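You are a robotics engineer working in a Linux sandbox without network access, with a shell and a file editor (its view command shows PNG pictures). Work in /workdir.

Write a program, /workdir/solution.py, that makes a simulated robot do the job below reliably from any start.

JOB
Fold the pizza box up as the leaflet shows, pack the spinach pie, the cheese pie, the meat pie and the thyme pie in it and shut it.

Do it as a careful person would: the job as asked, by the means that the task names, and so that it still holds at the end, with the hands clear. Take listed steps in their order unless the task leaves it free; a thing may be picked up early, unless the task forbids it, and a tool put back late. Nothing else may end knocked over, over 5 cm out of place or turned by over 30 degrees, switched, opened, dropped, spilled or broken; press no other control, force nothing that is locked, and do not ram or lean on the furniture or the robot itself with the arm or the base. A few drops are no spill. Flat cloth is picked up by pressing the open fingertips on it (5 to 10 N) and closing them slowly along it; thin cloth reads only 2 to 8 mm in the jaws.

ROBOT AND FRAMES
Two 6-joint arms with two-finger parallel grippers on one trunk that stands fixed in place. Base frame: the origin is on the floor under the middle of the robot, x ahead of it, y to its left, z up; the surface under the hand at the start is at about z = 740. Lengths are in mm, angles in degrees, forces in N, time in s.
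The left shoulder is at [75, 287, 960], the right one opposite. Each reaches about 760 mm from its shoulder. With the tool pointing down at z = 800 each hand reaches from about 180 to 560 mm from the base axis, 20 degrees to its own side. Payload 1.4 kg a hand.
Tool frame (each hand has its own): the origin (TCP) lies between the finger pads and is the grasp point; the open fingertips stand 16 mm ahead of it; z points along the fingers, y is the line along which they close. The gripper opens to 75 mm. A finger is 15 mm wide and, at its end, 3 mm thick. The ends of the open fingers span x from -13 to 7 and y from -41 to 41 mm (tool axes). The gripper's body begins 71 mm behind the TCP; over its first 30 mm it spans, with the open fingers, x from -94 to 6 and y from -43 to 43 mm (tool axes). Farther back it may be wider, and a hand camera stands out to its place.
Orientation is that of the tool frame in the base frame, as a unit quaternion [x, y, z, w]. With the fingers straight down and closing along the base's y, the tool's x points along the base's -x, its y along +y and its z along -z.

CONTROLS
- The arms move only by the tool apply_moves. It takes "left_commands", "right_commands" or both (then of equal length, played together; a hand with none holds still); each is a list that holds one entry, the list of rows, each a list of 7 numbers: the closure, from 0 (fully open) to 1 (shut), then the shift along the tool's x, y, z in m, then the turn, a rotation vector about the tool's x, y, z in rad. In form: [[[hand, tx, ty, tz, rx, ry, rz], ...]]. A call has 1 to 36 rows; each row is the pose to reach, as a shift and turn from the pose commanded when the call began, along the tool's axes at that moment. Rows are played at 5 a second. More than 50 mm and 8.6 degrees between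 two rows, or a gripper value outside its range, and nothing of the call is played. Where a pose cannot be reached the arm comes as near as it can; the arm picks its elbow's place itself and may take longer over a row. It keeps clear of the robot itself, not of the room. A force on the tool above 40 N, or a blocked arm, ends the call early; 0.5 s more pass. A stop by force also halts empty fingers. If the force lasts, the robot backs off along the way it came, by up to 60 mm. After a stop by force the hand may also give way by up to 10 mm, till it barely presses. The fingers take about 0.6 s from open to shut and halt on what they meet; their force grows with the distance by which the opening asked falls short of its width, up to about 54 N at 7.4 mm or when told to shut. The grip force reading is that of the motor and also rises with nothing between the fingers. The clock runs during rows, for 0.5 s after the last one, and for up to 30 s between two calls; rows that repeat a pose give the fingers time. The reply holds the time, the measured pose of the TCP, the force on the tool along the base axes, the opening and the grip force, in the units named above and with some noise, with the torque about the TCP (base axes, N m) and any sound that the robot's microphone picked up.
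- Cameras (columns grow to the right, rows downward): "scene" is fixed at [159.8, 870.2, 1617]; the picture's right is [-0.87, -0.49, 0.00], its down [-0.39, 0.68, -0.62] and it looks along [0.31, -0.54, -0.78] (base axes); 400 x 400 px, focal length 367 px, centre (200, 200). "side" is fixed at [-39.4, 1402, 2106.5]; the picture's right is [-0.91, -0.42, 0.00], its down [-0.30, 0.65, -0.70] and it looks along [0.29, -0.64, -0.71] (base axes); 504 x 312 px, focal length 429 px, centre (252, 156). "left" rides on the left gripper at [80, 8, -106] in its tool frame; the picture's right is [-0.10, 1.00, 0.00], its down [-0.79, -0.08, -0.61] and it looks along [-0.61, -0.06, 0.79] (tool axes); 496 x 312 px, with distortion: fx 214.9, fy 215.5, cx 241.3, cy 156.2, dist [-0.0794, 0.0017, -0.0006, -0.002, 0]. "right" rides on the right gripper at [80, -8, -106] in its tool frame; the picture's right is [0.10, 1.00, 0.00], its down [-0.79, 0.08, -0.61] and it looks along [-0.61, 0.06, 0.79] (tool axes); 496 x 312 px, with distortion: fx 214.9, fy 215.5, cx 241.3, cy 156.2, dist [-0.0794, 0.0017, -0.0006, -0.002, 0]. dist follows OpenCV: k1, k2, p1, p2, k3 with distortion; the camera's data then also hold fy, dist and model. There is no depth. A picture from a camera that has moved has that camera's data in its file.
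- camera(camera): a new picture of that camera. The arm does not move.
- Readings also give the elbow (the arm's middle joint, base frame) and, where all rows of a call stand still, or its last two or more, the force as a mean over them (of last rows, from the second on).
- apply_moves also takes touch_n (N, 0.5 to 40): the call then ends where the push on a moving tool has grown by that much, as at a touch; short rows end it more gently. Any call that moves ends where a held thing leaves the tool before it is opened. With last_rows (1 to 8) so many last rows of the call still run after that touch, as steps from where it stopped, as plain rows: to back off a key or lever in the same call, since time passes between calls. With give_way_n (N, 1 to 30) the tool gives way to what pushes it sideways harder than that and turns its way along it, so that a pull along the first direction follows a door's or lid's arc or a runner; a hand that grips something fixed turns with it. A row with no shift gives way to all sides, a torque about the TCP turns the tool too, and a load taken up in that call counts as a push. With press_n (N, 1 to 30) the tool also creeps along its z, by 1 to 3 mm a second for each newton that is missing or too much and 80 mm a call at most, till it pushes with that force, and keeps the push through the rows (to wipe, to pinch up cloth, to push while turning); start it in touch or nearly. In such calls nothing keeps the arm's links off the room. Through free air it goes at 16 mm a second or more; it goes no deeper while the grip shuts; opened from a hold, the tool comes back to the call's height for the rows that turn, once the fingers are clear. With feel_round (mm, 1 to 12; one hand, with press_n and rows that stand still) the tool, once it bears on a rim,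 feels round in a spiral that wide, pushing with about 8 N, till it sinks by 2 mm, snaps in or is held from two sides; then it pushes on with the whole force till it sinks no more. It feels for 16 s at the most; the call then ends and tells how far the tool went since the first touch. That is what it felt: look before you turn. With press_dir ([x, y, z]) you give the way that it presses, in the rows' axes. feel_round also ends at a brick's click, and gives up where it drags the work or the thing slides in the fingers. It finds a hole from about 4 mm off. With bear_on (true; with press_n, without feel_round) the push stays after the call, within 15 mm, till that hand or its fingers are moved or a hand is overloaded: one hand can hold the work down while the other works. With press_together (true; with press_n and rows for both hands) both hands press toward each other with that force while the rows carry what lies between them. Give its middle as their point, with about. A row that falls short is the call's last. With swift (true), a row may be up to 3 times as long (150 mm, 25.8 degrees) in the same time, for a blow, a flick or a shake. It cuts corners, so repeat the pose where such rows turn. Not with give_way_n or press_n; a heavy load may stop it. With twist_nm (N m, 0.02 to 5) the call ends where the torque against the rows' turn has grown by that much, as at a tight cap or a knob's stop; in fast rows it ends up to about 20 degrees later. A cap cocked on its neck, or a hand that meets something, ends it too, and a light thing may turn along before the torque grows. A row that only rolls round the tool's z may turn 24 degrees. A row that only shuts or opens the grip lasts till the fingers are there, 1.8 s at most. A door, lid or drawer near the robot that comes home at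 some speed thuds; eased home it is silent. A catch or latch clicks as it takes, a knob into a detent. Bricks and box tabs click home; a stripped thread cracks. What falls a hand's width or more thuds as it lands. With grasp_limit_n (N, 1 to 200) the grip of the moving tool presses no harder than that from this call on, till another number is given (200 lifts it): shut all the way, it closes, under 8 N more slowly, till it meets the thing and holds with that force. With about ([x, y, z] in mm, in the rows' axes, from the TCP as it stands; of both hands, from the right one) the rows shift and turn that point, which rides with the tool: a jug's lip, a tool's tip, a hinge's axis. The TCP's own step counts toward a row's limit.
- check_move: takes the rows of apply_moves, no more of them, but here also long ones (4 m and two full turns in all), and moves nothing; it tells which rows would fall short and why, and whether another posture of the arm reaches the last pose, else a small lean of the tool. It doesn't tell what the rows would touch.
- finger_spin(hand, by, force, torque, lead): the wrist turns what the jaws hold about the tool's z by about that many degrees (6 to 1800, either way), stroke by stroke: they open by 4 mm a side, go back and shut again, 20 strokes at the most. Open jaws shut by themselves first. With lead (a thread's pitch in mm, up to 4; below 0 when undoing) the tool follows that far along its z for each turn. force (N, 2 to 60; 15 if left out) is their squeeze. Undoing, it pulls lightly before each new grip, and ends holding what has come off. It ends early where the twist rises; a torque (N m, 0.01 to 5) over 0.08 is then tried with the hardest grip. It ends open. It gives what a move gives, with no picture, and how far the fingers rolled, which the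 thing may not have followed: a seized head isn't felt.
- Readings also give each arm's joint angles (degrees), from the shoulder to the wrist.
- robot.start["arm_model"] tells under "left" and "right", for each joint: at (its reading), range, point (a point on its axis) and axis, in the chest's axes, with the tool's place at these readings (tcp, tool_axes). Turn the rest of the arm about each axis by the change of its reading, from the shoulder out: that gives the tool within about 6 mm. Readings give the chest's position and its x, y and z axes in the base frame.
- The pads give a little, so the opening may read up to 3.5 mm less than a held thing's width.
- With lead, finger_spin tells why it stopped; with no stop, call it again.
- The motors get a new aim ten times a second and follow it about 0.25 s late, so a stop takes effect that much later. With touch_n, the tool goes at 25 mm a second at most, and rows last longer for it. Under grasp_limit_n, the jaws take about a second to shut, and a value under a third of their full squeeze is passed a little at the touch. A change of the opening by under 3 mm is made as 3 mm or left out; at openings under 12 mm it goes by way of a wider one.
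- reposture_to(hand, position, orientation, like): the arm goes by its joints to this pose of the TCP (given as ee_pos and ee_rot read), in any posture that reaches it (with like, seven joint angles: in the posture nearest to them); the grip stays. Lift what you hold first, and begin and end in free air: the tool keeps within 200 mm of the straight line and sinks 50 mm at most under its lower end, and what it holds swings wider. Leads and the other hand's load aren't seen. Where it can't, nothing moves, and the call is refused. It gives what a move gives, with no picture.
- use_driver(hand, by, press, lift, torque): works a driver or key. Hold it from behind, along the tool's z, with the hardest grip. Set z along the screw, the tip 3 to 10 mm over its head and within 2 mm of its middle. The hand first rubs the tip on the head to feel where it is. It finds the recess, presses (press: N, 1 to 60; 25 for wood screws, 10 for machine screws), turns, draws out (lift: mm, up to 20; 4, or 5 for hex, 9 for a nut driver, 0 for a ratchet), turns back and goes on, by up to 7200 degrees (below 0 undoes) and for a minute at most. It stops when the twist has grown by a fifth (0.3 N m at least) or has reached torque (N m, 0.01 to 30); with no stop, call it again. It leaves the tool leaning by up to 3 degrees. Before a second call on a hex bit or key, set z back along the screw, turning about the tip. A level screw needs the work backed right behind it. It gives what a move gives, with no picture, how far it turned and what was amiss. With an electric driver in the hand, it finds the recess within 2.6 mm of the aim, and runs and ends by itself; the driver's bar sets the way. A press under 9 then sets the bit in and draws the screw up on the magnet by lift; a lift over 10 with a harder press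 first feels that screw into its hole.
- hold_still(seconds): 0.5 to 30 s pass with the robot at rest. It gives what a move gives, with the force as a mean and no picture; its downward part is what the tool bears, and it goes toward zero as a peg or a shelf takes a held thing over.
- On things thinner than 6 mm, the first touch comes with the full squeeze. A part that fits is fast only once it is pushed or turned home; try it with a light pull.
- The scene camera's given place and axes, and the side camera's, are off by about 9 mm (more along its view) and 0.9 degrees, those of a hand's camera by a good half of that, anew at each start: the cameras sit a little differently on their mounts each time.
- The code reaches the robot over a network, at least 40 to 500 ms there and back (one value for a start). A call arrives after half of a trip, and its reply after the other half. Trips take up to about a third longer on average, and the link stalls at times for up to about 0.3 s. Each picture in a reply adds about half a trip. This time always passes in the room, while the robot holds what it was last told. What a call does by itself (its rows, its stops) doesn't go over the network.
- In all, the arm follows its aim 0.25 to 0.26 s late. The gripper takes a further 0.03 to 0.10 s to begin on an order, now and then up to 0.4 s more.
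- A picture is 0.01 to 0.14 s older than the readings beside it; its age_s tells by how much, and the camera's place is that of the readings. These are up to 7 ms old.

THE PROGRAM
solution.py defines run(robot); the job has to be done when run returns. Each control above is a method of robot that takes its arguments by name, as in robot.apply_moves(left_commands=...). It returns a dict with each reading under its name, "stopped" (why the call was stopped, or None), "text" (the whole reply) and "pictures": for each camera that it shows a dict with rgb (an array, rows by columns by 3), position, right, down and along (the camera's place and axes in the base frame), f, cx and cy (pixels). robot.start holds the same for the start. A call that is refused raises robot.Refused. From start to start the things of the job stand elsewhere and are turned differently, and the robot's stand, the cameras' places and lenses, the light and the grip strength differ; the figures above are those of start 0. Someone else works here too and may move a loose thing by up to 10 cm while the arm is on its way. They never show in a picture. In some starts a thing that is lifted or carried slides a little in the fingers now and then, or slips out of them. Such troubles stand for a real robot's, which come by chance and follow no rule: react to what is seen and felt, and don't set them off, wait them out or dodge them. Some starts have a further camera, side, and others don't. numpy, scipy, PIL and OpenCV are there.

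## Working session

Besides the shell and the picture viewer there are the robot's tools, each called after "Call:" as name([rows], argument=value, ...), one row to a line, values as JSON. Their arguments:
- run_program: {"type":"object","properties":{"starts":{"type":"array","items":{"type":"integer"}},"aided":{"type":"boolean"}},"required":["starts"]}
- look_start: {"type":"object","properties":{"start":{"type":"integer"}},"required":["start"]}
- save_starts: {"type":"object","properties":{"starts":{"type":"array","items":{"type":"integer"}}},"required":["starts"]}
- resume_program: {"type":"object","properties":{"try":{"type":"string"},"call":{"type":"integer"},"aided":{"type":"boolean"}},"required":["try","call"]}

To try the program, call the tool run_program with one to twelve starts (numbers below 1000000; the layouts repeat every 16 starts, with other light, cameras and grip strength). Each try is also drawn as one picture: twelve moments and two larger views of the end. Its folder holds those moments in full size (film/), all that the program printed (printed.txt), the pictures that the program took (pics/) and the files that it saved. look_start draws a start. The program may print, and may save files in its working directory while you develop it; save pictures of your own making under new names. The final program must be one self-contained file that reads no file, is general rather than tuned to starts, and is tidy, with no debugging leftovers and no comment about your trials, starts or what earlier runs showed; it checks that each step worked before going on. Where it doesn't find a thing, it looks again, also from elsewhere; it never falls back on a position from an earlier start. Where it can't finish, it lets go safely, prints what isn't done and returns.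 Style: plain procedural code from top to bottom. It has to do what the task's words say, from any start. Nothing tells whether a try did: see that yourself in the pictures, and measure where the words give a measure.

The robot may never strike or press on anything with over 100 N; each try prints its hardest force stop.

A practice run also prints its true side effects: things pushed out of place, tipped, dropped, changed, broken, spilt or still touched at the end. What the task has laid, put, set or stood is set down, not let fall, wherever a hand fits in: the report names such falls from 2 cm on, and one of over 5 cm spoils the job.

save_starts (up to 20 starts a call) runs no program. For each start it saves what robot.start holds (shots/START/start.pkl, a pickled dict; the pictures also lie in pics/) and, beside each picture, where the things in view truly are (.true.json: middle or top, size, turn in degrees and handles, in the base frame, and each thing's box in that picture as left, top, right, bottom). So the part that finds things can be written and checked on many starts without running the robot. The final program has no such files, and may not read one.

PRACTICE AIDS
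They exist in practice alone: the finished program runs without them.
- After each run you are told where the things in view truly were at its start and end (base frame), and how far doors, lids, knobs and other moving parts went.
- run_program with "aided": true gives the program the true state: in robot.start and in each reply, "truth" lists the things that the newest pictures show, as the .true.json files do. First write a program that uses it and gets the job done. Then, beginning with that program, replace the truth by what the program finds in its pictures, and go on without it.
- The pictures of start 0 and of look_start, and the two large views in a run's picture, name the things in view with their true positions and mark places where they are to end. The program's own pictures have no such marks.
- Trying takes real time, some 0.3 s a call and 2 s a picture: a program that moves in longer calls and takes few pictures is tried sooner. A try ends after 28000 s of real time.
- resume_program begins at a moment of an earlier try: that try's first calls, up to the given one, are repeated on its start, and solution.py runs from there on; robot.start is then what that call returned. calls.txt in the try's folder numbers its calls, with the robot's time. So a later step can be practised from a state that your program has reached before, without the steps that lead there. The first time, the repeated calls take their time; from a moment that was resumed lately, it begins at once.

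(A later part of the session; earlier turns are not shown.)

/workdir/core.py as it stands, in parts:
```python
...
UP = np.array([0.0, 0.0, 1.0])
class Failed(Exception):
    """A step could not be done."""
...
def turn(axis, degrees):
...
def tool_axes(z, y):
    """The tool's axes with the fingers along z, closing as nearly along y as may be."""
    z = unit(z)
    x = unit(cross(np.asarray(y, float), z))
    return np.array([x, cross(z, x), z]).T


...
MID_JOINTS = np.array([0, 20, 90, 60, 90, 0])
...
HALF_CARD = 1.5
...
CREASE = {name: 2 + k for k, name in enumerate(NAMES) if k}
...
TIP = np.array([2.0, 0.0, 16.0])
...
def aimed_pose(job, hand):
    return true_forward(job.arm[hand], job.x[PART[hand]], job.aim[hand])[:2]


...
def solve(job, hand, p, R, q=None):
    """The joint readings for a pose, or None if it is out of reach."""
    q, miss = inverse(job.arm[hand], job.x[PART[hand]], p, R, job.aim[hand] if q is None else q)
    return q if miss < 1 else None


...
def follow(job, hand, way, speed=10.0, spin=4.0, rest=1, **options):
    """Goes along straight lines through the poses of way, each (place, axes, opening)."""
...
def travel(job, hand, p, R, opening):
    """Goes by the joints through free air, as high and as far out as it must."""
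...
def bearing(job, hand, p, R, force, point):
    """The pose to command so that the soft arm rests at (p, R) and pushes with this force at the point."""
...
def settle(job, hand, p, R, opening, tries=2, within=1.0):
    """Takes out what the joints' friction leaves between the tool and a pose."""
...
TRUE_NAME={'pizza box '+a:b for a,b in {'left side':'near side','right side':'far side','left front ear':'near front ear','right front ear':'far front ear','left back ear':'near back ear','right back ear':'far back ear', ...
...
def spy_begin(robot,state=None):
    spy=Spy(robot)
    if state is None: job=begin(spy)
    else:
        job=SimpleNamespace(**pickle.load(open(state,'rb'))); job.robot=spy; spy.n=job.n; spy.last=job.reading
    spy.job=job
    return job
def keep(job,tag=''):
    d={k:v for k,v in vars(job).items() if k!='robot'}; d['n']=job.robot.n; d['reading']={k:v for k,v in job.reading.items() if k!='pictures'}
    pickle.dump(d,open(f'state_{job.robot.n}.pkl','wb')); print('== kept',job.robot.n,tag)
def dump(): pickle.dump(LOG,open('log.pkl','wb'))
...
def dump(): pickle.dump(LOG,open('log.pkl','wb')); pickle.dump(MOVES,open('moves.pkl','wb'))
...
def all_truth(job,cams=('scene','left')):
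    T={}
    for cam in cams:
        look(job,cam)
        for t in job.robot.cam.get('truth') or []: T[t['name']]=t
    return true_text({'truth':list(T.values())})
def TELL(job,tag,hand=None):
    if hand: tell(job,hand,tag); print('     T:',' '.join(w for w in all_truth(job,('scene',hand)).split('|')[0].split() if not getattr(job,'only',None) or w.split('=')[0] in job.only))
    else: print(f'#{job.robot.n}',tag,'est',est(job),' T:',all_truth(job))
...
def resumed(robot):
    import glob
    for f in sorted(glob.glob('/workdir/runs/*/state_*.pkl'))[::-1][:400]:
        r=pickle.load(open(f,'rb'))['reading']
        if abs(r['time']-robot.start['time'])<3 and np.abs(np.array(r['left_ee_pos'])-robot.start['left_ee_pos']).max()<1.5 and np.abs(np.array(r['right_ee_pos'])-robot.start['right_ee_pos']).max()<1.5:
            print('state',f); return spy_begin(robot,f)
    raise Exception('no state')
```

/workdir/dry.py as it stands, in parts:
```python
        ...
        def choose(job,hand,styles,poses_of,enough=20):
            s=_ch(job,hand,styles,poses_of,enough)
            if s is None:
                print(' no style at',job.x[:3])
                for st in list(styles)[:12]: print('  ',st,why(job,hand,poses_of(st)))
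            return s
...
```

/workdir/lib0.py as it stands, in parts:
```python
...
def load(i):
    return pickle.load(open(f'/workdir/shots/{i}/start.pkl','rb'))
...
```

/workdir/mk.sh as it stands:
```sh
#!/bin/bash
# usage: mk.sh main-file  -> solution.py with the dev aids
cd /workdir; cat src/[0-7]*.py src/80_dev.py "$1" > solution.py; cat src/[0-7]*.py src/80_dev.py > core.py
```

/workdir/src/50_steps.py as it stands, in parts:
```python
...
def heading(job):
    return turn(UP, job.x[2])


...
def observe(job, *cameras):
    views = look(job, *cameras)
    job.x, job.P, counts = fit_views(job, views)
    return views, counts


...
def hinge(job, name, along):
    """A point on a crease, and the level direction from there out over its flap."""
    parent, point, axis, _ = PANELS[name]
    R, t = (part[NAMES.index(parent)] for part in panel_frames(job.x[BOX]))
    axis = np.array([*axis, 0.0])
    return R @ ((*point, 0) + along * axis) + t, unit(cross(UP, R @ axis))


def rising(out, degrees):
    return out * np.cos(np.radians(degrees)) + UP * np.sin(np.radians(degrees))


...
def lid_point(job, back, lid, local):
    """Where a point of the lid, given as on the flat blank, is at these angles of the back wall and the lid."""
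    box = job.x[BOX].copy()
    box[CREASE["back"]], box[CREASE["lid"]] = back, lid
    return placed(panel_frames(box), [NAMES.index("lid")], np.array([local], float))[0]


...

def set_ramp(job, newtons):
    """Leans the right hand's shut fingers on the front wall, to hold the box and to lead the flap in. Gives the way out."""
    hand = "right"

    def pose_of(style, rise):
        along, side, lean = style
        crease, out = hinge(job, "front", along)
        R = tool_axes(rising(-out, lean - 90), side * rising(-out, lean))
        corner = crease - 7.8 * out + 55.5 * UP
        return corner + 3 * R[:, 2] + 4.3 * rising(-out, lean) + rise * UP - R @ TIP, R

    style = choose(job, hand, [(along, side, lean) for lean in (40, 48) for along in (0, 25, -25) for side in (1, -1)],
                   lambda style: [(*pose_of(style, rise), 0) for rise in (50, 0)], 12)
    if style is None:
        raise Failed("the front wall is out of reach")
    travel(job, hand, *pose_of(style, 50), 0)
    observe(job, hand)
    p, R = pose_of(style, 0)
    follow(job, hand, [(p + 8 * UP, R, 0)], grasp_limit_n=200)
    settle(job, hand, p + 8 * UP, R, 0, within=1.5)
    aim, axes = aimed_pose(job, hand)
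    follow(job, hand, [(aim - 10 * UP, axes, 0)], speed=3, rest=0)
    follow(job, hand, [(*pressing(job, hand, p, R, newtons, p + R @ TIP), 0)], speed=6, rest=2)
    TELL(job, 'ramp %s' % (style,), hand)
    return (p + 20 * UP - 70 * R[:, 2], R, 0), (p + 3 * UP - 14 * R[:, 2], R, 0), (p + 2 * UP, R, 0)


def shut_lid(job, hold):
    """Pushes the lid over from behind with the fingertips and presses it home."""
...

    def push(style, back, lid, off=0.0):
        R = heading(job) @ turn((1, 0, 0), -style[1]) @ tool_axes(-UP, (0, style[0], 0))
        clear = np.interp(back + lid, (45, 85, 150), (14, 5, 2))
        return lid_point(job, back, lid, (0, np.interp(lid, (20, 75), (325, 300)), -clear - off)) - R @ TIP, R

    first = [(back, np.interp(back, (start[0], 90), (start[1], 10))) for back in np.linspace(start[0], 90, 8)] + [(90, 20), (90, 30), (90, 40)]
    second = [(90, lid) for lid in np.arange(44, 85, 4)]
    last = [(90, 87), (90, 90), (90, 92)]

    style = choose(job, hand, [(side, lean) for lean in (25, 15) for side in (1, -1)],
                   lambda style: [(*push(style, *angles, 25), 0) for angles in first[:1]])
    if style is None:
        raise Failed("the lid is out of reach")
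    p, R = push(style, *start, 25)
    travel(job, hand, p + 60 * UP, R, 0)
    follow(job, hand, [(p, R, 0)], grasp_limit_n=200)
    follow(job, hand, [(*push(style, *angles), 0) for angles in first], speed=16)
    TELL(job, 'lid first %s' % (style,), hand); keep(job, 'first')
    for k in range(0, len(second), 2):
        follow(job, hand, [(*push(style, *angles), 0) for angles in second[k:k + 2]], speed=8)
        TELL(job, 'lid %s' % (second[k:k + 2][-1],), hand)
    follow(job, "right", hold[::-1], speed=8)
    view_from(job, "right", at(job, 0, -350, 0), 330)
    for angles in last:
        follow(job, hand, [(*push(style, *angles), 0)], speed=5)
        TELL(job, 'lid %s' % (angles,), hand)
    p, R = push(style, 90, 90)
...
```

```bash
cd /workdir && head -16 runs/045_start10/printed.txt | cut -c1-260
```

```text
state /workdir/runs/044_start10/state_690.pkl
== kept 698 held
#698 hold tips [49.9 -6.8  2.4] [14.  -0.4  2.8] lag [32.  24.4 56.1] [ 6.4 -6.4  0. ] F [-1.3 -3.5 16.6] op 36.4 0.1
     T: fs=88.8 ns=90.7 flap=87.9 fw=88.2
#707 wing held ('near wing', 275, 1, (-12, 5)) tips [-94.4 274.9  21.3] [-92.  274.9  21.3] lag [-1.3 -0.2  0.8] [0.1 0.1 0.2] F [ 0.1  0.2 -0.1] op 2.4 18.8
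     T: nw=89.7 fs=88.8 flap=87.9 ns=90.7
#711 back 45 tips [-92.6 211.  129.4] [-90.2 211.  129.4] lag [ 0.6  0.2 -8.1] [-0.   0.3  0. ] F [ 1.9 -1.7 -5.4] op 2.4 18.5
     T: nw=89.7 fs=88.8 lid=1.3 flap=87.9 ns=89.7 back=42.0
#715 back 90 tips [-94.9  89.2 165.8] [-92.5  89.2 165.8] lag [-1.5 11.9 -8.5] [2.5 0.9 0. ] F [ 0.1  3.5 -6.8] op 2.4 18.7
     T: nw=89.5 fs=88.8 lid=-3.4 flap=88.0 back=87.8 ns=89.7
#727 back est [404.2 113.5   5.7] fs=90 ns=93 ffe=85 nfe=90 fbe=84 nbe=85 front=91 top=81 inner=98 back=41 lid=-2 fw=91 nw=89 flap=89  T: fs=88.8 top=81.2 inner=97.9 front=89.5 nw=89.4 fbe=84.8 ns=89.6 back=29.9 nbe=84.9 flap=88.0 | [405.0, 111.0, 741.0] 5.0 t
== kept 731 back
#744 ramp (0, 1, 40) tips [ -0.6 -88.4  53.2] [ -0.6 -88.4  53.2] lag [ 6.8  8.2 16.4] [ 2.8 -1.6  0.1] F [0.9 0.2 5.1] op 0.0 2.0
     T: nw=89.4 fs=88.8 ns=89.6 flap=88.0 lid=-1.4
== kept 746 ramp
#752 lid first (1, 25) tips [  1.   -0.1 182.6] [  1.   -0.1 182.6] lag [ 0.9 -0.1  2.6] [-0.4 -0.2  0.3] F [-2.4  1.7 -0.9] op 0.0 44.1
```

View /workdir/runs/045_start10/film.png

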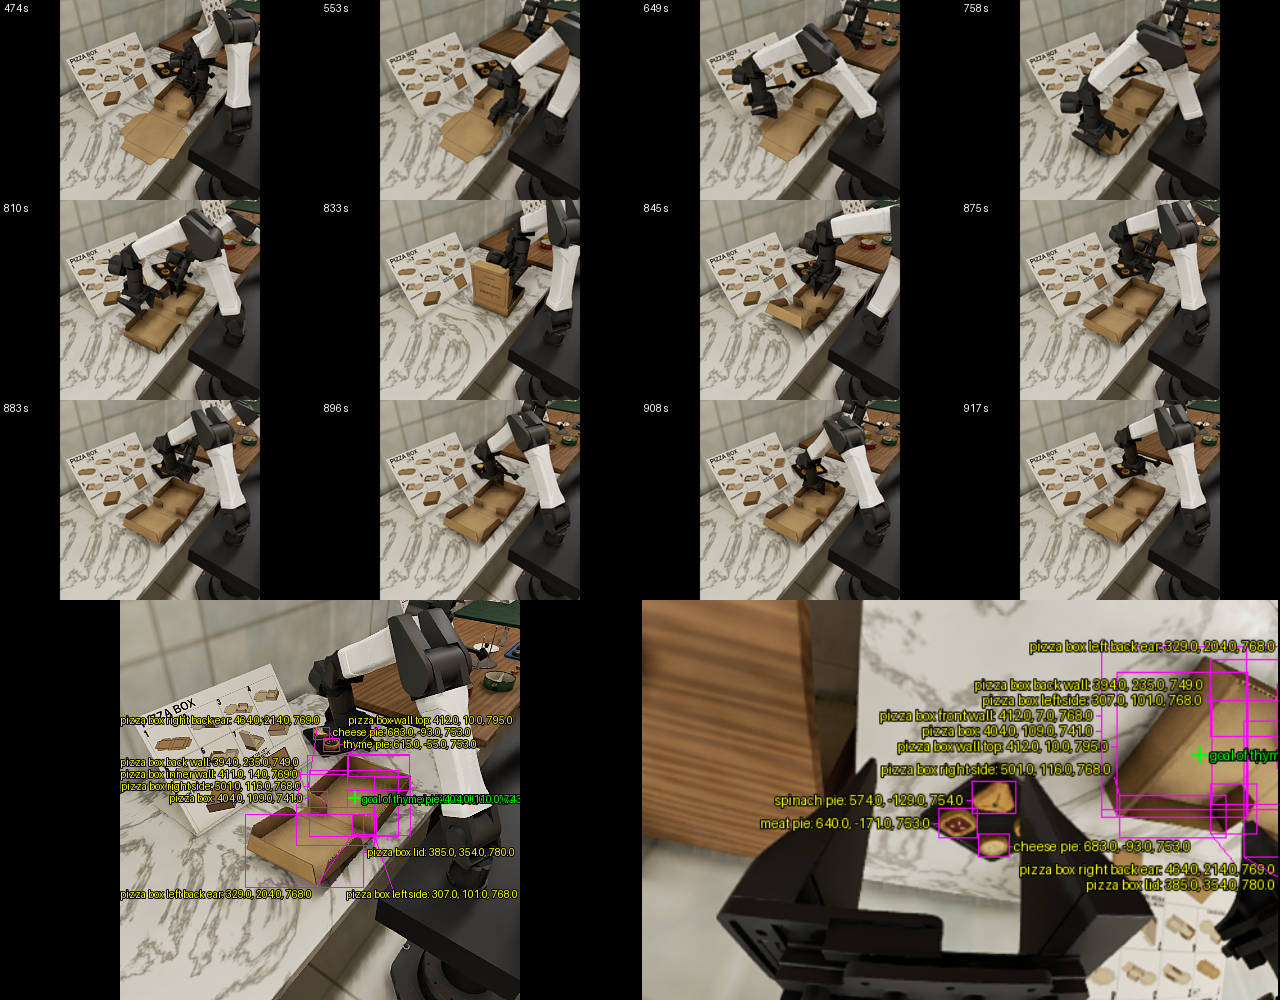

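```bash
cd /workdir && python3 - <<'EOF'
from core import *
import pickle
L=pickle.load(open('runs/045_start10/log.pkl','rb'))
for e in L:
    t={TRUE_NAME.get(t['name']):t.get('now') for t in e['truth'] or []}
    print(e['n'],e['cam'],e['read']['time'],{k:t[k] for k in('back','lid') if k in t})
EOF
sed -n 712,756p runs/045_start10/calls.txt | tr '\n' ';'; ls runs/045_start10/film
```

```text
699 scene 809.9 {'lid': -0.1}
700 right 809.9 {'back': 0.1, 'lid': -0.1}
703 left 814.7 {'back': 0.1, 'lid': -0.1}
708 scene 821.6 {'back': 0.0, 'lid': -0.0}
709 left 821.6 {'back': 0.0, 'lid': -0.0}
712 scene 825.2 {'back': 42.0, 'lid': 1.3}
713 left 825.2 {'back': 42.0, 'lid': 1.3}
716 scene 832.8 {'back': 87.8, 'lid': -3.4}
717 left 832.8 {'back': 87.8, 'lid': -3.4}
726 left 843.8 {'back': 29.9}
727 scene 843.8 {'back': 29.9}
728 scene 843.8 {'back': 29.9}
729 left 843.8 {'back': 29.9}
730 scene 843.8 {'back': 29.9}
731 left 843.8 {'back': 29.9}
734 right 849.5 {'lid': -1.4}
745 scene 858.8 {'lid': -1.4}
746 right 858.8 {'lid': -1.4}
753 scene 872.5 {'back': 16.7, 'lid': -3.5}
754 left 872.5 {'back': 16.7}
757 scene 875.0 {'back': 16.7}
758 left 875.0 {'back': 16.7}
761 scene 877.5 {'back': 16.7}
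762 left 877.5 {'back': 16.7}
765 scene 880.0 {'back': 16.7}
766 left 880.0 {'back': 16.7}
769 scene 882.5 {'back': 16.7}
770 left 882.5 {'back': 16.7}
773 scene 884.9 {'back': 16.7}
774 left 884.9 {'back': 16.7}
777 scene 887.0 {'back': 16.8}
778 left 887.0 {'back': 16.8}
785 scene 896.0 {'back': 16.9, 'lid': -3.2}
786 left 896.0 {'back': 16.9, 'lid': -3.2}
789 scene 898.0 {'back': 16.9, 'lid': -3.2}
790 left 898.0 {'back': 16.9, 'lid': -3.2}
793 scene 900.1 {'back': 16.9, 'lid': -3.2}
794 left 900.1 {'back': 16.9, 'lid': -3.2}
797 scene 908.2 {'back': 16.9, 'lid': -3.2}
798 left 908.2 {'back': 16.9, 'lid': -3.2}
801 scene 912.6 {'back': 16.9, 'lid': -3.2}
802 left 912.6 {'back': 16.9, 'lid': -3.2}
805 scene 916.7 {'back': 16.9, 'lid': -3.2}
806 left 916.7 {'back': 16.9, 'lid': -3.2}
712 825.4 s camera;713 825.8 s camera;714 826.1 s check_move;715 832.8 s apply_moves;716 833.0 s camera;717 833.3 s camera;718 833.6 s check_move;719 836.3 s apply_moves;720 836.5 s check_move;721 838.2 s apply_moves;722 838.4 s check_move;723 840.1 s apply_moves;724 840.3 s check_move;725 843.8 s apply_moves;726 844.0 s camera;727 844.3 s camera;728 844.7 s camera;729 845.0 s camera;730 845.3 s camera;731 845.6 s camera;732 846.0 s check_move;733 849.5 s apply_moves;734 849.7 s camera;735 850.0 s check_move;736 851.9 s apply_moves;737 852.1 s check_move;738 853.2 s apply_moves;739 853.4 s check_move;740 854.5 s apply_moves;741 854.7 s check_move;742 856.2 s apply_moves;743 856.5 s check_move;744 858.8 s apply_moves;745 858.9 s camera;746 859.2 s camera;747 859.6 s check_move;748 863.3 s apply_moves;749 863.5 s check_move;750 865.6 s apply_moves;751 865.8 s check_move;752 872.5 s apply_moves;753 872.7 s camera;754 873.0 s camera;755 873.3 s check_move;756 875.0 s apply_moves;00_474s.png
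01_553s.png
02_649s.png
03_758s.png
04_810s.png
05_833s.png
06_845s.png
07_875s.png
08_883s.png
09_896s.png
10_908s.png
11_917s.png
```

```bash
cd /workdir && python3 - <<'EOF'
s=open('src/50_steps.py').read()
a=s.index('    def push(style, back, lid, off=0.0):'); b=s.index('    TELL(job, \'lid first')
new='''    def push(style, back, lid, off=0.0):
        side, lean = style
        behind = heading(job)[:, 1]
        R = tool_axes(rising(behind, -90 - lean), side * behind)
        slope = max(back + lid, 105 - lean)
        edge = lid_point(job, back, lid, (0, 349.7, -HALF_CARD))
        across = np.interp(slope, (90, 150), (3.5, 1.5)) * rising(behind, slope - 90) + off * behind
        return edge - np.interp(lid, (20, 75), (25, 48)) * rising(behind, slope) + across - R @ TIP, R

    first = [(back, np.interp(back, (start[0], 90), (start[1], 6))) for back in np.linspace(start[0], 90, 10)] + [(90, 15), (90, 25), (90, 34), (90, 40)]
    second = [(90, lid) for lid in np.arange(44, 85, 4)]
    last = [(90, 87), (90, 90), (90, 92)]

    style = choose(job, hand, [(side, lean) for lean in (25, 15) for side in (1, -1)],
                   lambda style: [(*push(style, *angles, 25), 0) for angles in first[:1]])
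    if style is None:
        raise Failed("the lid is out of reach")
    p, R = push(style, *start, 25)
    travel(job, hand, p + 70 * UP, R, 0)
    follow(job, hand, [(p, R, 0)], grasp_limit_n=200)
    follow(job, hand, [(*push(style, *angles), 0) for angles in first[:7]], speed=16)
    TELL(job, 'lid %s' % (first[6],), hand)
    follow(job, hand, [(*push(style, *angles), 0) for angles in first[7:11]], speed=16)
    TELL(job, 'lid %s' % (first[10],), hand)
    follow(job, hand, [(*push(style, *angles), 0) for angles in first[11:]], speed=16)
'''
s=s[:a]+new+s[b:]
open('src/50_steps.py','w').write(s)
EOF
cat > e24.py <<'EOF'
def run(robot):
    job=resumed(robot) if 'DRY' not in globals() else spy_begin(robot,'/workdir/runs/045_start10/state_746.pkl'); x0=job.x0; hold=job.hold; h='right'
    try:
        job.only=('back','lid','fw','nw','flap','ns','fs')
        shut_lid(job,hold)
    except Failed as e: print("FAILED",e,[(f.name,f.lineno) for f in traceback.extract_tb(e.__traceback__)])
    finally: dump()
import traceback,sys
EOF
./mk.sh e24.py; python3 dry.py 10 -vv -w 2>&1 | cut -c1-200 | tail -40
```

```text
10 dry ok, seconds 0.0 cpu 0
FAILED a pose is out of the left arm's reach [('run', 1475), ('shut_lid', 1358), ('travel', 678)]
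```

Call:
resume_program(try="045_start10", call=746, aided=true)

```text
start 10: the program ran to its end; ended at 859 s after 0 calls; force stops 0; side effects: pie box roll is still touched; picture: runs/046_start10/film.png
truly, at the start (base frame, mm): pizza box middle [417.0, 198.0, 741.0], turned 7.0 degrees; spinach pie middle [574.0, -129.0, 754.0], turned -25.0 degrees; pizza box inside top [416.0, 199.0, 743.0], turned 7.0 degrees; cheese pie middle [683.0, -93.0, 753.0], turned 147.0 degrees; meat pie middle [640.0, -171.0, 753.0], turned -34.0 degrees; thyme pie middle [615.0, -55.0, 753.0], turned -21.0 degrees; pizza box left side middle [294.0, 183.0, 741.0], turned to 0.0 degrees (shut 90.0, open 0.0); pizza box left front ear middle [310.0, 56.0, 741.0], turned to -0.0 degrees (shut 90.0, open 0.0); pizza box front wall middle [432.0, 70.0, 741.0], turned to -0.0 degrees (shut 90.0, open 0.0); pizza box wall top middle [436.0, 41.0, 741.0], turned to -0.0 degrees (shut 90.0, open 0.0); pizza box left back ear middle [279.0, 309.0, 741.0], turned to 0.0 degrees (shut 90.0, open 0.0); pizza box back wall middle [401.0, 325.0, 741.0], turned to -0.0 degrees (shut 90.0, open 0.0); pizza box inner wall middle [439.0, 12.0, 741.0], turned to 0.0 degrees (shut 90.0, open 0.0); pizza box right side middle [539.0, 213.0, 741.0], turned to 0.0 degrees (shut 90.0, open 0.0); red tin middle [460.0, -680.0, 760.0], turned -96.0 degrees; pizza box right front ear middle [554.0, 86.0, 741.0], turned to -0.0 degrees (shut 90.0, open 0.0)
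truly, at the end (base frame, mm): pizza box middle [405.0, 111.0, 741.0], turned 5.0 degrees; spinach pie middle [574.0, -129.0, 754.0], turned -25.0 degrees; pizza box inside top [405.0, 113.0, 743.0], turned 5.0 degrees; cheese pie middle [683.0, -93.0, 753.0], turned 147.0 degrees; meat pie middle [640.0, -171.0, 753.0], turned -34.0 degrees; thyme pie middle [615.0, -55.0, 753.0], turned -21.0 degrees; pizza box wall top middle [414.0, 13.0, 795.0], turned to 81.2 degrees (shut 90.0, open 0.0); pizza box inner wall middle [414.0, 17.0, 769.0], turned to 97.9 degrees (shut 90.0, open 0.0); pizza box front wall middle [414.0, 10.0, 768.0], turned to 89.5 degrees (shut 90.0, open 0.0); pizza box right front ear middle [482.0, 19.0, 769.0], turned to 89.6 degrees (shut 90.0, open 0.0); pizza box left lid wing middle [293.0, 328.0, 834.0], turned to 89.4 degrees (shut 90.0, open 0.0); pizza box right side middle [502.0, 120.0, 768.0], turned to 88.8 degrees (shut 90.0, open 0.0); pizza box left side middle [309.0, 103.0, 768.0], turned to 89.6 degrees (shut 90.0, open 0.0); pizza box lid flap middle [378.0, 417.0, 880.0], turned to 88.0 degrees (shut 90.0, open 0.0); pizza box lid middle [385.0, 343.0, 814.0], turned to -1.4 degrees (shut 90.0, open 0.0); pizza box left back ear middle [329.0, 206.0, 768.0], turned to 84.9 degrees (shut 90.0, open 0.0)
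truly, parts that move: pizza box left side turns from 90 (shut) to 0 (open) degrees: 0 at the start, 0 to 90.7 on the way, 89.6 at the end; pizza box left front ear turns from 90 (shut) to 0 (open) degrees: -0 at the start, -0 to -0 on the way, -0 at the end; pizza box front wall turns from 90 (shut) to 0 (open) degrees: -0 at the start, -0 to 89.5 on the way, 89.5 at the end; pizza box wall top turns from 90 (shut) to 0 (open) degrees: -0 at the start, -0 to 81.2 on the way, 81.2 at the end; pizza box left back ear turns from 90 (shut) to 0 (open) degrees: 0 at the start, 0 to 84.9 on the way, 84.9 at the end; pizza box back wall turns from 90 (shut) to 0 (open) degrees: -0 at the start, -0.1 to 87.8 on the way, 29.9 at the end; pizza box inner wall turns from 90 (shut) to 0 (open) degrees: 0 at the start, 0 to 97.9 on the way, 97.9 at the end; pizza box right side turns from 90 (shut) to 0 (open) degrees: 0 at the start, 0 to 88.8 on the way, 88.8 at the end
state /workdir/runs/045_start10/state_746.pkl
FAILED a pose is out of the left arm's reach [('run', 1475), ('shut_lid', 1358), ('travel', 678)]
```

```bash
cd /workdir && cat > t_scan2.py <<'EOF'
from core import *
import pickle,itertools
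job=SimpleNamespace(**pickle.load(open('runs/045_start10/state_746.pkl','rb')))
job.q['right']=np.array([-60,20,90,60,90,0.])
def push(style,back,lid,off=0,rise=0):
    roll,lean,out=style
    B=heading(job); behind=B[:,1]
    R=B@turn((0,1,0),-out)@turn((1,0,0),-lean)@turn(UP,roll)@tool_axes(-UP,(1,0,0))
    slope=max(back+lid,90-lean)
    edge=lid_point(job,back,lid,(0,349.7,-1.5))
    return edge-np.interp(lid,(20,75),(25,48))*rising(behind,slope)+off*behind+rise*UP-R@TIP,R
for place in [(405,111,5),(380,60,0),(395,200,2),(395,280,2),(440,120,5)]:
    job.x[:3]=place; res=[]
    for style in itertools.product((0,90,180,270),(20,10,0),(0,15,30,45)):
        poses=[push(style,28,0,25,60),push(style,28,0,25)]+[push(style,*a) for a in((50,2),(70,4),(90,6),(90,30),(90,60),(90,90))]
        q=MID_JOINTS*1.; m=99; lim=job.arm['left'].range
        for p,R in poses:
            q=solve(job,'left',p,R,q)
            if q is None: m=-99;break
            m=min(m,(q-lim[:,0]).min(),(lim[:,1]-q).min(),(q[2]-25)/2)
        if m>3: res.append('%s:%.0f'%(style,m))
    print(place,' '.join(res))
EOF
python3 t_scan2.py
```

```text
(405, 111, 5) (0, 20, 0):9 (0, 20, 15):5 (0, 10, 0):10 (0, 10, 15):12 (0, 10, 30):10 (0, 10, 45):10 (0, 0, 0):5 (0, 0, 15):17 (0, 0, 30):16 (0, 0, 45):17 (90, 20, 0):7 (90, 20, 15):25 (90, 20, 30):41 (90, 20, 45):39 (90, 10, 0):7 (90, 10, 15):27 (90, 10, 30):42 (90, 10, 45):38 (90, 0, 15):22 (90, 0, 30):38 (90, 0, 45):33
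(380, 60, 0) (0, 20, 0):12 (0, 20, 15):9 (0, 20, 30):6 (0, 20, 45):4 (0, 10, 0):10 (0, 10, 15):15 (0, 10, 30):13 (0, 10, 45):13 (0, 0, 0):5 (0, 0, 15):21 (0, 0, 30):20 (0, 0, 45):15 (90, 20, 0):10 (90, 20, 15):28 (90, 20, 30):44 (90, 20, 45):38 (90, 10, 0):8 (90, 10, 15):27 (90, 10, 30):41 (90, 10, 45):34 (90, 0, 15):22 (90, 0, 30):37 (90, 0, 45):29
(395, 200, 2) (0, 0, 0):4 (90, 20, 15):9 (90, 20, 30):27 (90, 20, 45):27 (90, 10, 15):21 (90, 10, 30):34 (90, 10, 45):29 (90, 0, 0):4 (90, 0, 15):24 (90, 0, 30):38 (90, 0, 45):34 (180, 20, 15):11 (180, 20, 30):14 (180, 20, 45):15 (180, 10, 15):9 (180, 10, 30):9 (180, 10, 45):10 (180, 0, 0):6 (180, 0, 15):4 (180, 0, 45):4
(395, 280, 2) (90, 20, 30):10 (90, 20, 45):24 (90, 10, 15):5 (90, 10, 30):22 (90, 10, 45):24 (90, 0, 15):18 (90, 0, 30):29 (90, 0, 45):26 (180, 20, 30):7 (180, 20, 45):19 (180, 10, 15):5 (180, 10, 30):20 (180, 10, 45):16 (180, 0, 15):18 (180, 0, 30):18 (180, 0, 45):15
(440, 120, 5) (0, 20, 0):9 (0, 20, 15):7 (0, 20, 30):5 (0, 20, 45):4 (0, 10, 0):6 (0, 10, 15):13 (0, 10, 30):12 (0, 10, 45):12 (0, 0, 15):18 (0, 0, 30):17 (0, 0, 45):18 (90, 20, 15):22 (90, 20, 30):37 (90, 20, 45):45 (90, 10, 15):24 (90, 10, 30):38 (90, 10, 45):45 (90, 0, 15):20 (90, 0, 30):35 (90, 0, 45):41
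```

```bash
cd /workdir && python3 - <<'EOF'
s=open('src/50_steps.py').read()
s=s.replace('''        side, lean = style
        behind = heading(job)[:, 1]
        R = tool_axes(rising(behind, -90 - lean), side * behind)
''','''        out, lean = style
        behind = heading(job)[:, 1]
        R = heading(job) @ turn((0, 1, 0), -out) @ turn((1, 0, 0), -lean) @ tool_axes(-UP, (0, 1, 0))
''').replace("[(side, lean) for lean in (25, 15) for side in (1, -1)]","[(out, lean) for lean in (20, 12) for out in (28, 40)]")
open('src/50_steps.py','w').write(s)
EOF
./mk.sh e24.py; python3 dry.py 10 -vv -w 2>&1 | cut -c1-200 | tail -40
```

```text
10 dry ok, seconds 48.0 cpu 0
   lid (np.float64(70.21279350962325), np.float64(3.5266636889248915)) [404.2 114.6   5.7]
   lid (90, 15) [404.2 114.6   5.7]
   lid first (28, 20) [404.2 114.6   5.7]
   lid (90, np.int64(48)) [404.2 114.6   5.7]
   lid (90, np.int64(56)) [404.2 114.6   5.7]
   lid (90, np.int64(64)) [404.2 114.6   5.7]
   lid (90, np.int64(72)) [404.2 114.6   5.7]
   lid (90, np.int64(80)) [404.2 114.6   5.7]
   lid (90, np.int64(84)) [404.2 114.6   5.7]
   lid (90, 87) [404.2 114.6   5.7]
   lid (90, 90) [404.2 114.6   5.7]
   lid (90, 92) [404.2 114.6   5.7]
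   pressed [404.2 114.6   5.7]
   eased [404.2 114.6   5.7]
   left [404.2 114.6   5.7]
```

Call:
resume_program(try="045_start10", call=746, aided=true)

```text
start 10: the program ran to its end; ended at 922 s after 68 calls; force stops 0; side effects: pie box lid is still touched; picture: runs/047_start10/film.png
truly, at the start (base frame, mm): pizza box middle [417.0, 198.0, 741.0], turned 7.0 degrees; spinach pie middle [574.0, -129.0, 754.0], turned -25.0 degrees; pizza box inside top [416.0, 199.0, 743.0], turned 7.0 degrees; cheese pie middle [683.0, -93.0, 753.0], turned 147.0 degrees; meat pie middle [640.0, -171.0, 753.0], turned -34.0 degrees; thyme pie middle [615.0, -55.0, 753.0], turned -21.0 degrees; pizza box left side middle [294.0, 183.0, 741.0], turned to 0.0 degrees (shut 90.0, open 0.0); pizza box left front ear middle [310.0, 56.0, 741.0], turned to -0.0 degrees (shut 90.0, open 0.0); pizza box front wall middle [432.0, 70.0, 741.0], turned to -0.0 degrees (shut 90.0, open 0.0); pizza box wall top middle [436.0, 41.0, 741.0], turned to -0.0 degrees (shut 90.0, open 0.0); pizza box left back ear middle [279.0, 309.0, 741.0], turned to 0.0 degrees (shut 90.0, open 0.0); pizza box back wall middle [401.0, 325.0, 741.0], turned to -0.0 degrees (shut 90.0, open 0.0); pizza box inner wall middle [439.0, 12.0, 741.0], turned to 0.0 degrees (shut 90.0, open 0.0); pizza box right side middle [539.0, 213.0, 741.0], turned to 0.0 degrees (shut 90.0, open 0.0); red tin middle [460.0, -680.0, 760.0], turned -96.0 degrees; pizza box right front ear middle [554.0, 86.0, 741.0], turned to -0.0 degrees (shut 90.0, open 0.0)
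truly, at the end (base frame, mm): pizza box middle [426.0, 83.0, 741.0], turned -1.0 degrees; spinach pie middle [574.0, -129.0, 754.0], turned -25.0 degrees; pizza box inside top [426.0, 84.0, 743.0], turned -1.0 degrees; cheese pie middle [683.0, -93.0, 753.0], turned 147.0 degrees; meat pie middle [640.0, -171.0, 753.0], turned -34.0 degrees; thyme pie middle [615.0, -55.0, 753.0], turned -21.0 degrees; pizza box lid middle [426.0, 107.0, 844.0], turned to 65.1 degrees (shut 90.0, open 0.0); pizza box lid flap middle [424.0, 12.0, 875.0], turned to 86.9 degrees (shut 90.0, open 0.0); pizza box left lid wing middle [334.0, 95.0, 828.0], turned to 89.4 degrees (shut 90.0, open 0.0); pizza box wall top middle [424.0, -16.0, 795.0], turned to 84.0 degrees (shut 90.0, open 0.0); pizza box right lid wing middle [519.0, 91.0, 828.0], turned to 88.1 degrees (shut 90.0, open 0.0); pizza box left side middle [329.0, 85.0, 768.0], turned to 89.4 degrees (shut 90.0, open 0.0); pizza box inner wall middle [424.0, -12.0, 769.0], turned to 95.2 degrees (shut 90.0, open 0.0); pizza box front wall middle [424.0, -19.0, 768.0], turned to 89.5 degrees (shut 90.0, open 0.0); pizza box back wall middle [428.0, 187.0, 768.0], turned to 83.9 degrees (shut 90.0, open 0.0); pizza box left back ear middle [360.0, 183.0, 768.0], turned to 89.2 degrees (shut 90.0, open 0.0)
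truly, parts that move: pizza box left side turns from 90 (shut) to 0 (open) degrees: 0 at the start, 0 to 89.6 on the way, 89.4 at the end; pizza box left front ear turns from 90 (shut) to 0 (open) degrees: -0 at the start, -0 to 89.6 on the way, 89.6 at the end; pizza box front wall turns from 90 (shut) to 0 (open) degrees: -0 at the start, -0 to 89.5 on the way, 89.5 at the end; pizza box wall top turns from 90 (shut) to 0 (open) degrees: -0 at the start, -0 to 84 on the way, 84 at the end; pizza box left back ear turns from 90 (shut) to 0 (open) degrees: 0 at the start, 0 to 89.2 on the way, 89.2 at the end; pizza box back wall turns from 90 (shut) to 0 (open) degrees: -0 at the start, -0 to 90.5 on the way, 83.9 at the end; pizza box inner wall turns from 90 (shut) to 0 (open) degrees: 0 at the start, 0 to 97.9 on the way, 95.2 at the end; pizza box right side turns from 90 (shut) to 0 (open) degrees: 0 at the start, 0 to 88.9 on the way, 88.9 at the end
.9] [-0.2 -0.4  0.2] F [0.5 1.5 0.7] op 0.0 44.5
     T: flap=88.0 lid=37.5 nw=89.4 fw=88.2 fs=88.8 ns=89.5 back=90.5
== kept 762 first
#764 lid (90, np.int64(48)) tips [  1.5 -14.4 168.3] [  1.5 -14.4 168.3] lag [ 1.5 -0.5  5.2] [-0.5 -0.4  0. ] F [0.1 0.3 0.5] op 0.0 44.4
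     T: flap=88.0 lid=46.2 nw=89.4 fw=88.2 fs=88.8 ns=89.5 back=90.5
#768 lid (90, np.int64(56)) tips [  2.3 -26.3 149.9] [  2.3 -26.3 149.9] lag [ 2.3 -1.1  6.1] [-0.5 -0.5 -0. ] F [0.7 0.1 1.6] op 0.0 45.0
     T: flap=88.0 lid=54.3 nw=89.4 fw=88.2 fs=88.8 ns=89.5 back=90.5
#772 lid (90, np.int64(64)) tips [  3.3 -35.6 129.9] [  3.3 -35.6 129.9] lag [ 3.2 -2.1  6.1] [-0.7 -0.7 -0. ] F [ 0.6 -0.7  1.3] op 0.0 44.3
     T: flap=88.0 lid=62.1 nw=89.4 fw=88.2 fs=88.8 ns=89.5 back=90.5
#776 lid (90, np.int64(72)) tips [  3.8 -41.2 109.9] [  3.8 -41.2 109.9] lag [ 3.7 -2.4  6.6] [-0.8 -0.7 -0.1] F [0.7 0.5 0.8] op 0.0 45.4
     T: flap=88.0 lid=69.7 nw=89.4 fw=88.2 ns=89.5 fs=88.8
#780 lid (90, np.int64(80)) tips [  3.9 -41.6 106.6] [  3.9 -41.6 106.6] lag [ 3.7  1.3 23.4] [-0.9 -0.9 -0.1] F [-4.9  5.9 14.6] op 0.0 44.4
     T: flap=87.7 lid=70.6 nw=89.4 fw=88.2 ns=89.5 fs=88.8
#784 lid (90, np.int64(84)) tips [  7.8 -45.3 105.9] [  7.8 -45.3 105.9] lag [ 7.4 -0.5 32.6] [-1.8 -2.  -0.1] F [-6.   8.4 16.7] op 0.0 44.2
     T: flap=87.8 lid=70.7 nw=89.4 fw=88.2 ns=89.5 fs=88.9
#792 lid (90, 87) tips [ 13.4 -53.4  90.7] [ 13.4 -53.4  90.7] lag [12.8 -7.6 24.9] [-2.7 -2.9 -0. ] F [-3.   2.6  9.5] op 0.0 44.7
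     T: lid=78.4 flap=89.1 nw=89.4 fw=88.1 ns=89.5 fs=88.9
#796 lid (90, 90) tips [ 18.5 -59.5  90.7] [ 18.5 -59.5  90.7] lag [ 17.5 -13.1  32.4] [-4.  -4.2 -0.1] F [-3.9  3.6 12.8] op 0.0 44.6
     T: lid=75.7 flap=92.0 nw=89.4 fw=88.1 ns=89.5 fs=88.9
#800 lid (90, 92) tips [ 23.3 -63.4  90.7] [ 23.3 -63.4  90.7] lag [ 22.  -16.7  37.3] [-4.9 -5.4 -0.2] F [-3.3  3.  11.3] op 0.0 44.5
     T: lid=76.0 flap=91.6 nw=89.4 fw=88.1 ns=89.5 fs=88.9
#804 pressed tips [ 23.  -62.   88.9] [ 23.  -62.   88.9] lag [ 51.6 -38.3  66.5] [-10.3 -11.8   0.1] F [-4.1  4.6 18.9] op 0.0 44.3
     T: lid=75.8 flap=91.8 nw=89.4 fw=88.1 ns=89.4 fs=88.9
#808 eased tips [ 24.  -61.1  91.2] [ 24.  -61.1  91.2] lag [ 22.8 -14.7  24.7] [-4.1 -5.1  0.4] F [0.4 0.2 3.5] op 0.0 44.4
     T: lid=78.1 flap=89.0 nw=89.4 fw=88.1 ns=89.4 fs=88.9
#812 left tips [ -1.2 -43.1 133.4] [ -1.2 -43.1 133.4] lag [-1.1  2.3 -4. ] [0.1 0.5 0.3] F [ 0.   0.6 -0.7] op 0.0 44.5
     T: lid=65.1 flap=86.9 nw=89.4 fw=88.1 ns=89.4 back=83.9
```

```bash
cd /workdir
python3 - <<'EOF'
s=open('src/50_steps.py').read()
a=s.index('def set_ramp')
new='''def poking_pose(job, style, inward, height):
    """The right hand's shut fingers, pointing into the box, with their end at a place from the front crease."""
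    along, side, lean, swing = style
    crease, out = hinge(job, "front", along)
    ahead = turn(UP, -swing) @ -out
    R = tool_axes(rising(ahead, lean - 90), side * rising(ahead, lean))
    return crease - inward * out + height * UP - R @ TIP, R


def guard_front(job):
    """Sets the right fingertips before the front wall, so that the box can't slide away."""
    styles = [(0, side, lean, swing) for lean in (62, 55) for swing in (10, 25) for side in (1, -1)]
    style = choose(job, "right", styles, lambda style: [(*poking_pose(job, style, *place), 0) for place in
                                                        ((-40, 85), (-4, 42), (22, 61))], 12)
    if style is None:
        raise Failed("the front wall is out of reach")
    travel(job, "right", *poking_pose(job, style, -40, 85), 0)
    observe(job, "right")
    follow(job, "right", [(*poking_pose(job, style, -14, 42), 0)], grasp_limit_n=200)
    settle(job, "right", *poking_pose(job, style, -14, 42), 0, within=1.5)
    aim, axes = aimed_pose(job, "right")
    follow(job, "right", [(aim + 9 * heading(job)[:, 1], axes, 0)], speed=5)
    TELL(job, 'guard %s' % (style,), 'right')
    return style


def shut_lid(job, guard):
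    """Pushes the lid over from behind with the fingertips, tucks its flap in and presses it home."""
    hand = "left"
    start = job.x[CREASE["back"]], job.x[CREASE["lid"]]

    def push(style, back, lid, off=0.0):
        out, lean = np.array(style) * np.interp(lid, (35, 72), (1, 0.4))
        behind = heading(job)[:, 1]
        R = heading(job) @ turn((0, 1, 0), -out) @ turn((1, 0, 0), -lean) @ tool_axes(-UP, (0, 1, 0))
        slope = max(back + lid, 105 - lean)
        edge = lid_point(job, back, lid, (0, 349.7, -HALF_CARD))
        across = np.interp(slope, (90, 150), (3.5, 1.5)) * rising(behind, slope - 90) + off * behind
        return edge - np.interp(lid, (20, 75), (25, 36)) * rising(behind, slope) + across - R @ TIP, R

    def pressed(lid, newtons):
        p, R = push(style, 90, lid)
        return (*bearing(job, hand, p, R, -newtons * UP, p + R @ TIP), 0)

    first = [(back, np.interp(back, (start[0], 90), (start[1], 6))) for back in np.linspace(start[0], 90, 10)]
    first += [(90, lid) for lid in range(14, 75, 6)]
    style = choose(job, hand, [(out, lean) for lean in (20, 12) for out in (28, 40)],
                   lambda style: [(*push(style, *angles, 25), 0) for angles in first[:1]])
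    if style is None:
        raise Failed("the lid is out of reach")
    p, R = push(style, *start, 25)
    travel(job, hand, p + 70 * UP, R, 0)
    follow(job, hand, [(p, R, 0)], grasp_limit_n=200)
    follow(job, hand, [(*push(style, *angles), 0) for angles in first], speed=14)
    TELL(job, 'lid first %s' % (style,), hand); print(all_truth(job))
    follow(job, hand, [pressed(78.4, 1), pressed(78.4, 5)], speed=4)
    TELL(job, 'lid rests', hand); keep(job, 'rests')
    follow(job, "right", [(*poking_pose(job, guard, *place), 0) for place in ((-12, 42), (-12, 62))], speed=6)
    settle(job, "right", *poking_pose(job, guard, -12, 62), 0, within=1.5)
    TELL(job, 'before', 'right')
    aim, axes = aimed_pose(job, "right")
    p, R = poking_pose(job, guard, 13, 62)
    shift = aim - poking_pose(job, guard, -12, 62)[0]
    follow(job, "right", [(aim + 10 * heading(job)[:, 1], axes, 0), (*bearing(job, "right", p + shift, R, 3.5 * heading(job)[:, 1], p), 0)], speed=4, rest=3)
    TELL(job, 'poked', 'right'); TELL(job, 'poked', 'left')
    follow(job, hand, [pressed(82, 3)], speed=4)
    TELL(job, 'lid in', hand)
    follow(job, "right", [(*poking_pose(job, guard, *place), 0) for place in ((-15, 63), (-50, 85))], speed=8)
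    print(all_truth(job))
    for lid in (85, 88, 90):
        follow(job, hand, [pressed(lid, 3)], speed=4)
        TELL(job, 'lid %s' % lid, hand)
    follow(job, hand, [pressed(90, 14)], speed=5, rest=25)
    TELL(job, 'pressed', hand)
    p, R = push(style, 90, 90)
    follow(job, hand, [(p + 8 * UP, R, 0)], speed=5, rest=5)
    TELL(job, 'eased', hand)
    follow(job, hand, [(p + 80 * UP, R, 0)], speed=10, rest=5)
    TELL(job, 'left', hand)
'''
s=s[:a]+new
open('src/50_steps.py','w').write(s)
EOF
cat > e24.py <<'EOF'
def run(robot):
    job=resumed(robot) if 'DRY' not in globals() else spy_begin(robot,'/workdir/runs/045_start10/state_746.pkl'); x0=job.x0; hold=job.hold; h='right'
    try:
        job.only=('back','lid','fw','nw','flap','ns','fs')
        follow(job,'right',hold[::-1],speed=8)
        job.guard=guard_front(job)
        shut_lid(job,job.guard)
    except Failed as e: print("FAILED",e,[(f.name,f.lineno) for f in traceback.extract_tb(e.__traceback__)])
    finally: dump()
import traceback,sys
EOF
./mk.sh e24.py; python3 dry.py 10 -vv -w 2>&1 | cut -c1-200 | tail -40
```

```text
10 dry ok, seconds 56.2 cpu 0
   guard (0, 1, 62, 10) [404.2 114.6   5.7]
   lid first (28, 20) [404.2 114.6   5.7]
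20
   lid rests [404.2 114.6   5.7]
   before [404.2 114.6   5.7]
   poked [404.2 114.6   5.7]
   poked [404.2 114.6   5.7]
   lid in [404.2 114.6   5.7]
20
   lid 85 [404.2 114.6   5.7]
   lid 88 [404.2 114.6   5.7]
   lid 90 [404.2 114.6   5.7]
   pressed [404.2 114.6   5.7]
   eased [404.2 114.6   5.7]
   left [404.2 114.6   5.7]
```

Call:
resume_program(try="045_start10", call=746, aided=true)

```text
start 10: the program ran to its end; ended at 937 s after 77 calls; force stops 0; side effects: pie box lid is still touched; picture: runs/048_start10/film.png
truly, at the start (base frame, mm): pizza box middle [417.0, 198.0, 741.0], turned 7.0 degrees; spinach pie middle [574.0, -129.0, 754.0], turned -25.0 degrees; pizza box inside top [416.0, 199.0, 743.0], turned 7.0 degrees; cheese pie middle [683.0, -93.0, 753.0], turned 147.0 degrees; meat pie middle [640.0, -171.0, 753.0], turned -34.0 degrees; thyme pie middle [615.0, -55.0, 753.0], turned -21.0 degrees; pizza box left side middle [294.0, 183.0, 741.0], turned to 0.0 degrees (shut 90.0, open 0.0); pizza box left front ear middle [310.0, 56.0, 741.0], turned to -0.0 degrees (shut 90.0, open 0.0); pizza box front wall middle [432.0, 70.0, 741.0], turned to -0.0 degrees (shut 90.0, open 0.0); pizza box wall top middle [436.0, 41.0, 741.0], turned to -0.0 degrees (shut 90.0, open 0.0); pizza box left back ear middle [279.0, 309.0, 741.0], turned to 0.0 degrees (shut 90.0, open 0.0); pizza box back wall middle [401.0, 325.0, 741.0], turned to -0.0 degrees (shut 90.0, open 0.0); pizza box inner wall middle [439.0, 12.0, 741.0], turned to 0.0 degrees (shut 90.0, open 0.0); pizza box right side middle [539.0, 213.0, 741.0], turned to 0.0 degrees (shut 90.0, open 0.0); red tin middle [460.0, -680.0, 760.0], turned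 -96.0 degrees; pizza box right front ear middle [554.0, 86.0, 741.0], turned to -0.0 degrees (shut 90.0, open 0.0)
truly, at the end (base frame, mm): pizza box middle [404.0, 109.0, 741.0], turned 4.0 degrees; spinach pie middle [574.0, -129.0, 754.0], turned -25.0 degrees; cheese pie middle [683.0, -93.0, 753.0], turned 147.0 degrees; meat pie middle [640.0, -171.0, 753.0], turned -34.0 degrees; thyme pie middle [615.0, -55.0, 753.0], turned -21.0 degrees; pizza box lid flap middle [410.0, 18.0, 873.0], turned to 32.8 degrees (shut 90.0, open 0.0); pizza box wall top middle [410.0, 11.0, 795.0], turned to 81.4 degrees (shut 90.0, open 0.0); pizza box front wall middle [411.0, 7.0, 768.0], turned to 89.5 degrees (shut 90.0, open 0.0); pizza box lid middle [403.0, 127.0, 835.0], turned to 70.1 degrees (shut 90.0, open 0.0); pizza box inner wall middle [410.0, 14.0, 769.0], turned to 97.8 degrees (shut 90.0, open 0.0); pizza box left front ear middle [343.0, 6.0, 768.0], turned to 89.6 degrees (shut 90.0, open 0.0); pizza box right lid wing middle [496.0, 121.0, 817.0], turned to 88.1 degrees (shut 90.0, open 0.0); pizza box left lid wing middle [312.0, 109.0, 817.0], turned to 89.4 degrees (shut 90.0, open 0.0); pizza box right side middle [501.0, 115.0, 768.0], turned to 89.2 degrees (shut 90.0, open 0.0); pizza box left side middle [308.0, 103.0, 768.0], turned to 89.4 degrees (shut 90.0, open 0.0); pizza box back wall middle [397.0, 213.0, 768.0], turned to 85.0 degrees (shut 90.0, open 0.0)
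truly, parts that move: pizza box left side turns from 90 (shut) to 0 (open) degrees: 0 at the start, 0 to 89.6 on the way, 89.4 at the end; pizza box left front ear turns from 90 (shut) to 0 (open) degrees: -0 at the start, -0 to 89.9 on the way, 89.6 at the end; pizza box front wall turns from 90 (shut) to 0 (open) degrees: -0 at the start, -0 to 90.4 on the way, 89.5 at the end; pizza box wall top turns from 90 (shut) to 0 (open) degrees: -0 at the start, -0 to 81.4 on the way, 81.4 at the end; pizza box left back ear turns from 90 (shut) to 0 (open) degrees: 0 at the start, 0 to 90 on the way, 90 at the end; pizza box back wall turns from 90 (shut) to 0 (open) degrees: -0 at the start, -0 to 90.5 on the way, 85 at the end; pizza box inner wall turns from 90 (shut) to 0 (open) degrees: 0 at the start, 0 to 97.9 on the way, 97.8 at the end; pizza box right side turns from 90 (shut) to 0 (open) degrees: 0 at the start, 0 to 89.2 on the way, 89.2 at the end
1] [-0.6 -0.1 -0.1] F [-2.2  0.7  0.2] op 0.0 44.4
     T: flap=88.0 lid=72.3 fw=88.2 nw=89.4 fs=88.8 ns=89.5 back=90.5
top=81.2 front=89.5 flap=88.0 lid=72.3 nfe=89.6 fw=88.2 nw=89.4 fs=88.8 ns=89.5 back=90.5 fbe=90.0 | [404.0, 109.0, 741.0] 4.0 tilt 0
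#775 lid rests tips [ -0.3 -52.   93.9] [ -0.3 -52.   93.9] lag [ 7.5 -6.4 19.4] [-2.4 -1.8 -0. ] F [-1.   1.7  6.1] op 0.0 44.9
     T: flap=87.5 lid=75.9 fw=88.2 nw=89.4 fs=88.8 ns=89.5 back=90.4
== kept 777 rests
#783 before tips [   1.1 -113.1   64.2] [   1.1 -113.1   64.2] lag [ -5.6  -3.3 -12.9] [-1.5  1.4 -0. ] F [-1.7  0.7  0.8] op 0.0 2.4
     T: flap=86.0 lid=76.1 fw=88.2 nw=89.4 fs=88.8 ns=89.5 back=90.3
#787 poked tips [  8.6 -95.3  73.3] [  8.6 -95.3  73.3] lag [  3.1 -15.6  -8.8] [-1.3  0.7 -1.5] F [-0.6 -5.5  1.8] op 0.0 2.5
     T: flap=82.0 lid=80.2 fw=88.2 nw=89.4 ns=89.5 back=86.5
#789 poked tips [ -0.4 -48.6  92.8] [ -0.4 -48.6  92.8] lag [ 7.4 -3.3 18.4] [-1.4 -1.9  0.1] F [-0.2  1.2  6.7] op 0.0 44.8
     T: flap=82.0 lid=80.2 fw=88.2 nw=89.4 ns=89.5 back=86.5
#793 lid in tips [ -0.4 -49.   92.7] [ -0.4 -49.   92.7] lag [ 4.4  1.4 22.1] [-0.7 -1.2  0.1] F [ 0.2  1.9 10.6] op 0.0 44.7
     T: flap=82.0 lid=80.2 fw=88.2 nw=89.4 ns=89.5 back=86.5
lid=81.8 flap=70.8 top=81.3 front=89.5 nfe=89.6 fw=88.1 nw=89.4 ns=89.5 back=88.5 fbe=89.5 nbe=89.5 | [404.0, 109.0, 741.0] 4.0 tilt 0
#801 lid 85 tips [  0.2 -54.   72.5] [  0.2 -54.   72.5] lag [ 5.1 -2.5 10.2] [-1.1 -1.2  0.1] F [ 0.4 -0.8  3.2] op 0.0 44.5
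     T: lid=84.0 flap=57.9 fw=88.1 nw=89.4 ns=89.5 back=90.5
#805 lid 88 tips [ -0.  -54.6  67.7] [ -0.  -54.6  67.7] lag [ 4.9 -2.6 13.6] [-1.1 -1.2  0.1] F [1.  1.2 3.9] op 0.0 44.5
     T: lid=85.7 flap=46.3 fw=88.1 nw=89.4 ns=89.5 back=90.5
#809 lid 90 tips [  0.1 -54.8  65.5] [  0.1 -54.8  65.5] lag [ 5.2 -2.6 17. ] [-1.2 -1.3  0.1] F [0.2 1.1 5.9] op 0.0 44.2
     T: lid=86.4 flap=39.1 fw=88.1 nw=89.4 ns=89.5 back=90.5
#813 pressed tips [  0.4 -53.2  59.4] [  0.4 -53.2  59.4] lag [ 25.4 -21.1  41.3] [-5.6 -5.4  0.3] F [-0.5  0.7 14.6] op 0.0 44.3
     T: lid=88.2 flap=8.8 fw=88.1 nw=89.4 fs=89.2 ns=89.4 back=90.5
#817 eased tips [  0.3 -55.4  63.9] [  0.3 -55.4  63.9] lag [ 0.4  2.  -1.6] [0.3 0.2 0.4] F [0.  0.7 0.7] op 0.0 44.4
     T: lid=87.4 flap=25.1 fw=88.1 nw=89.4 fs=89.2 ns=89.4 back=90.5
#821 left tips [ -0.4 -55.4 132.5] [ -0.4 -55.4 132.5] lag [-0.3  2.  -5. ] [0.4 0.4 0.3] F [-0.1  0.2 -0.6] op 0.0 44.0
     T: flap=32.8 lid=70.1 fw=88.1 nw=89.4 fs=89.2 ns=89.4 back=85.0
```

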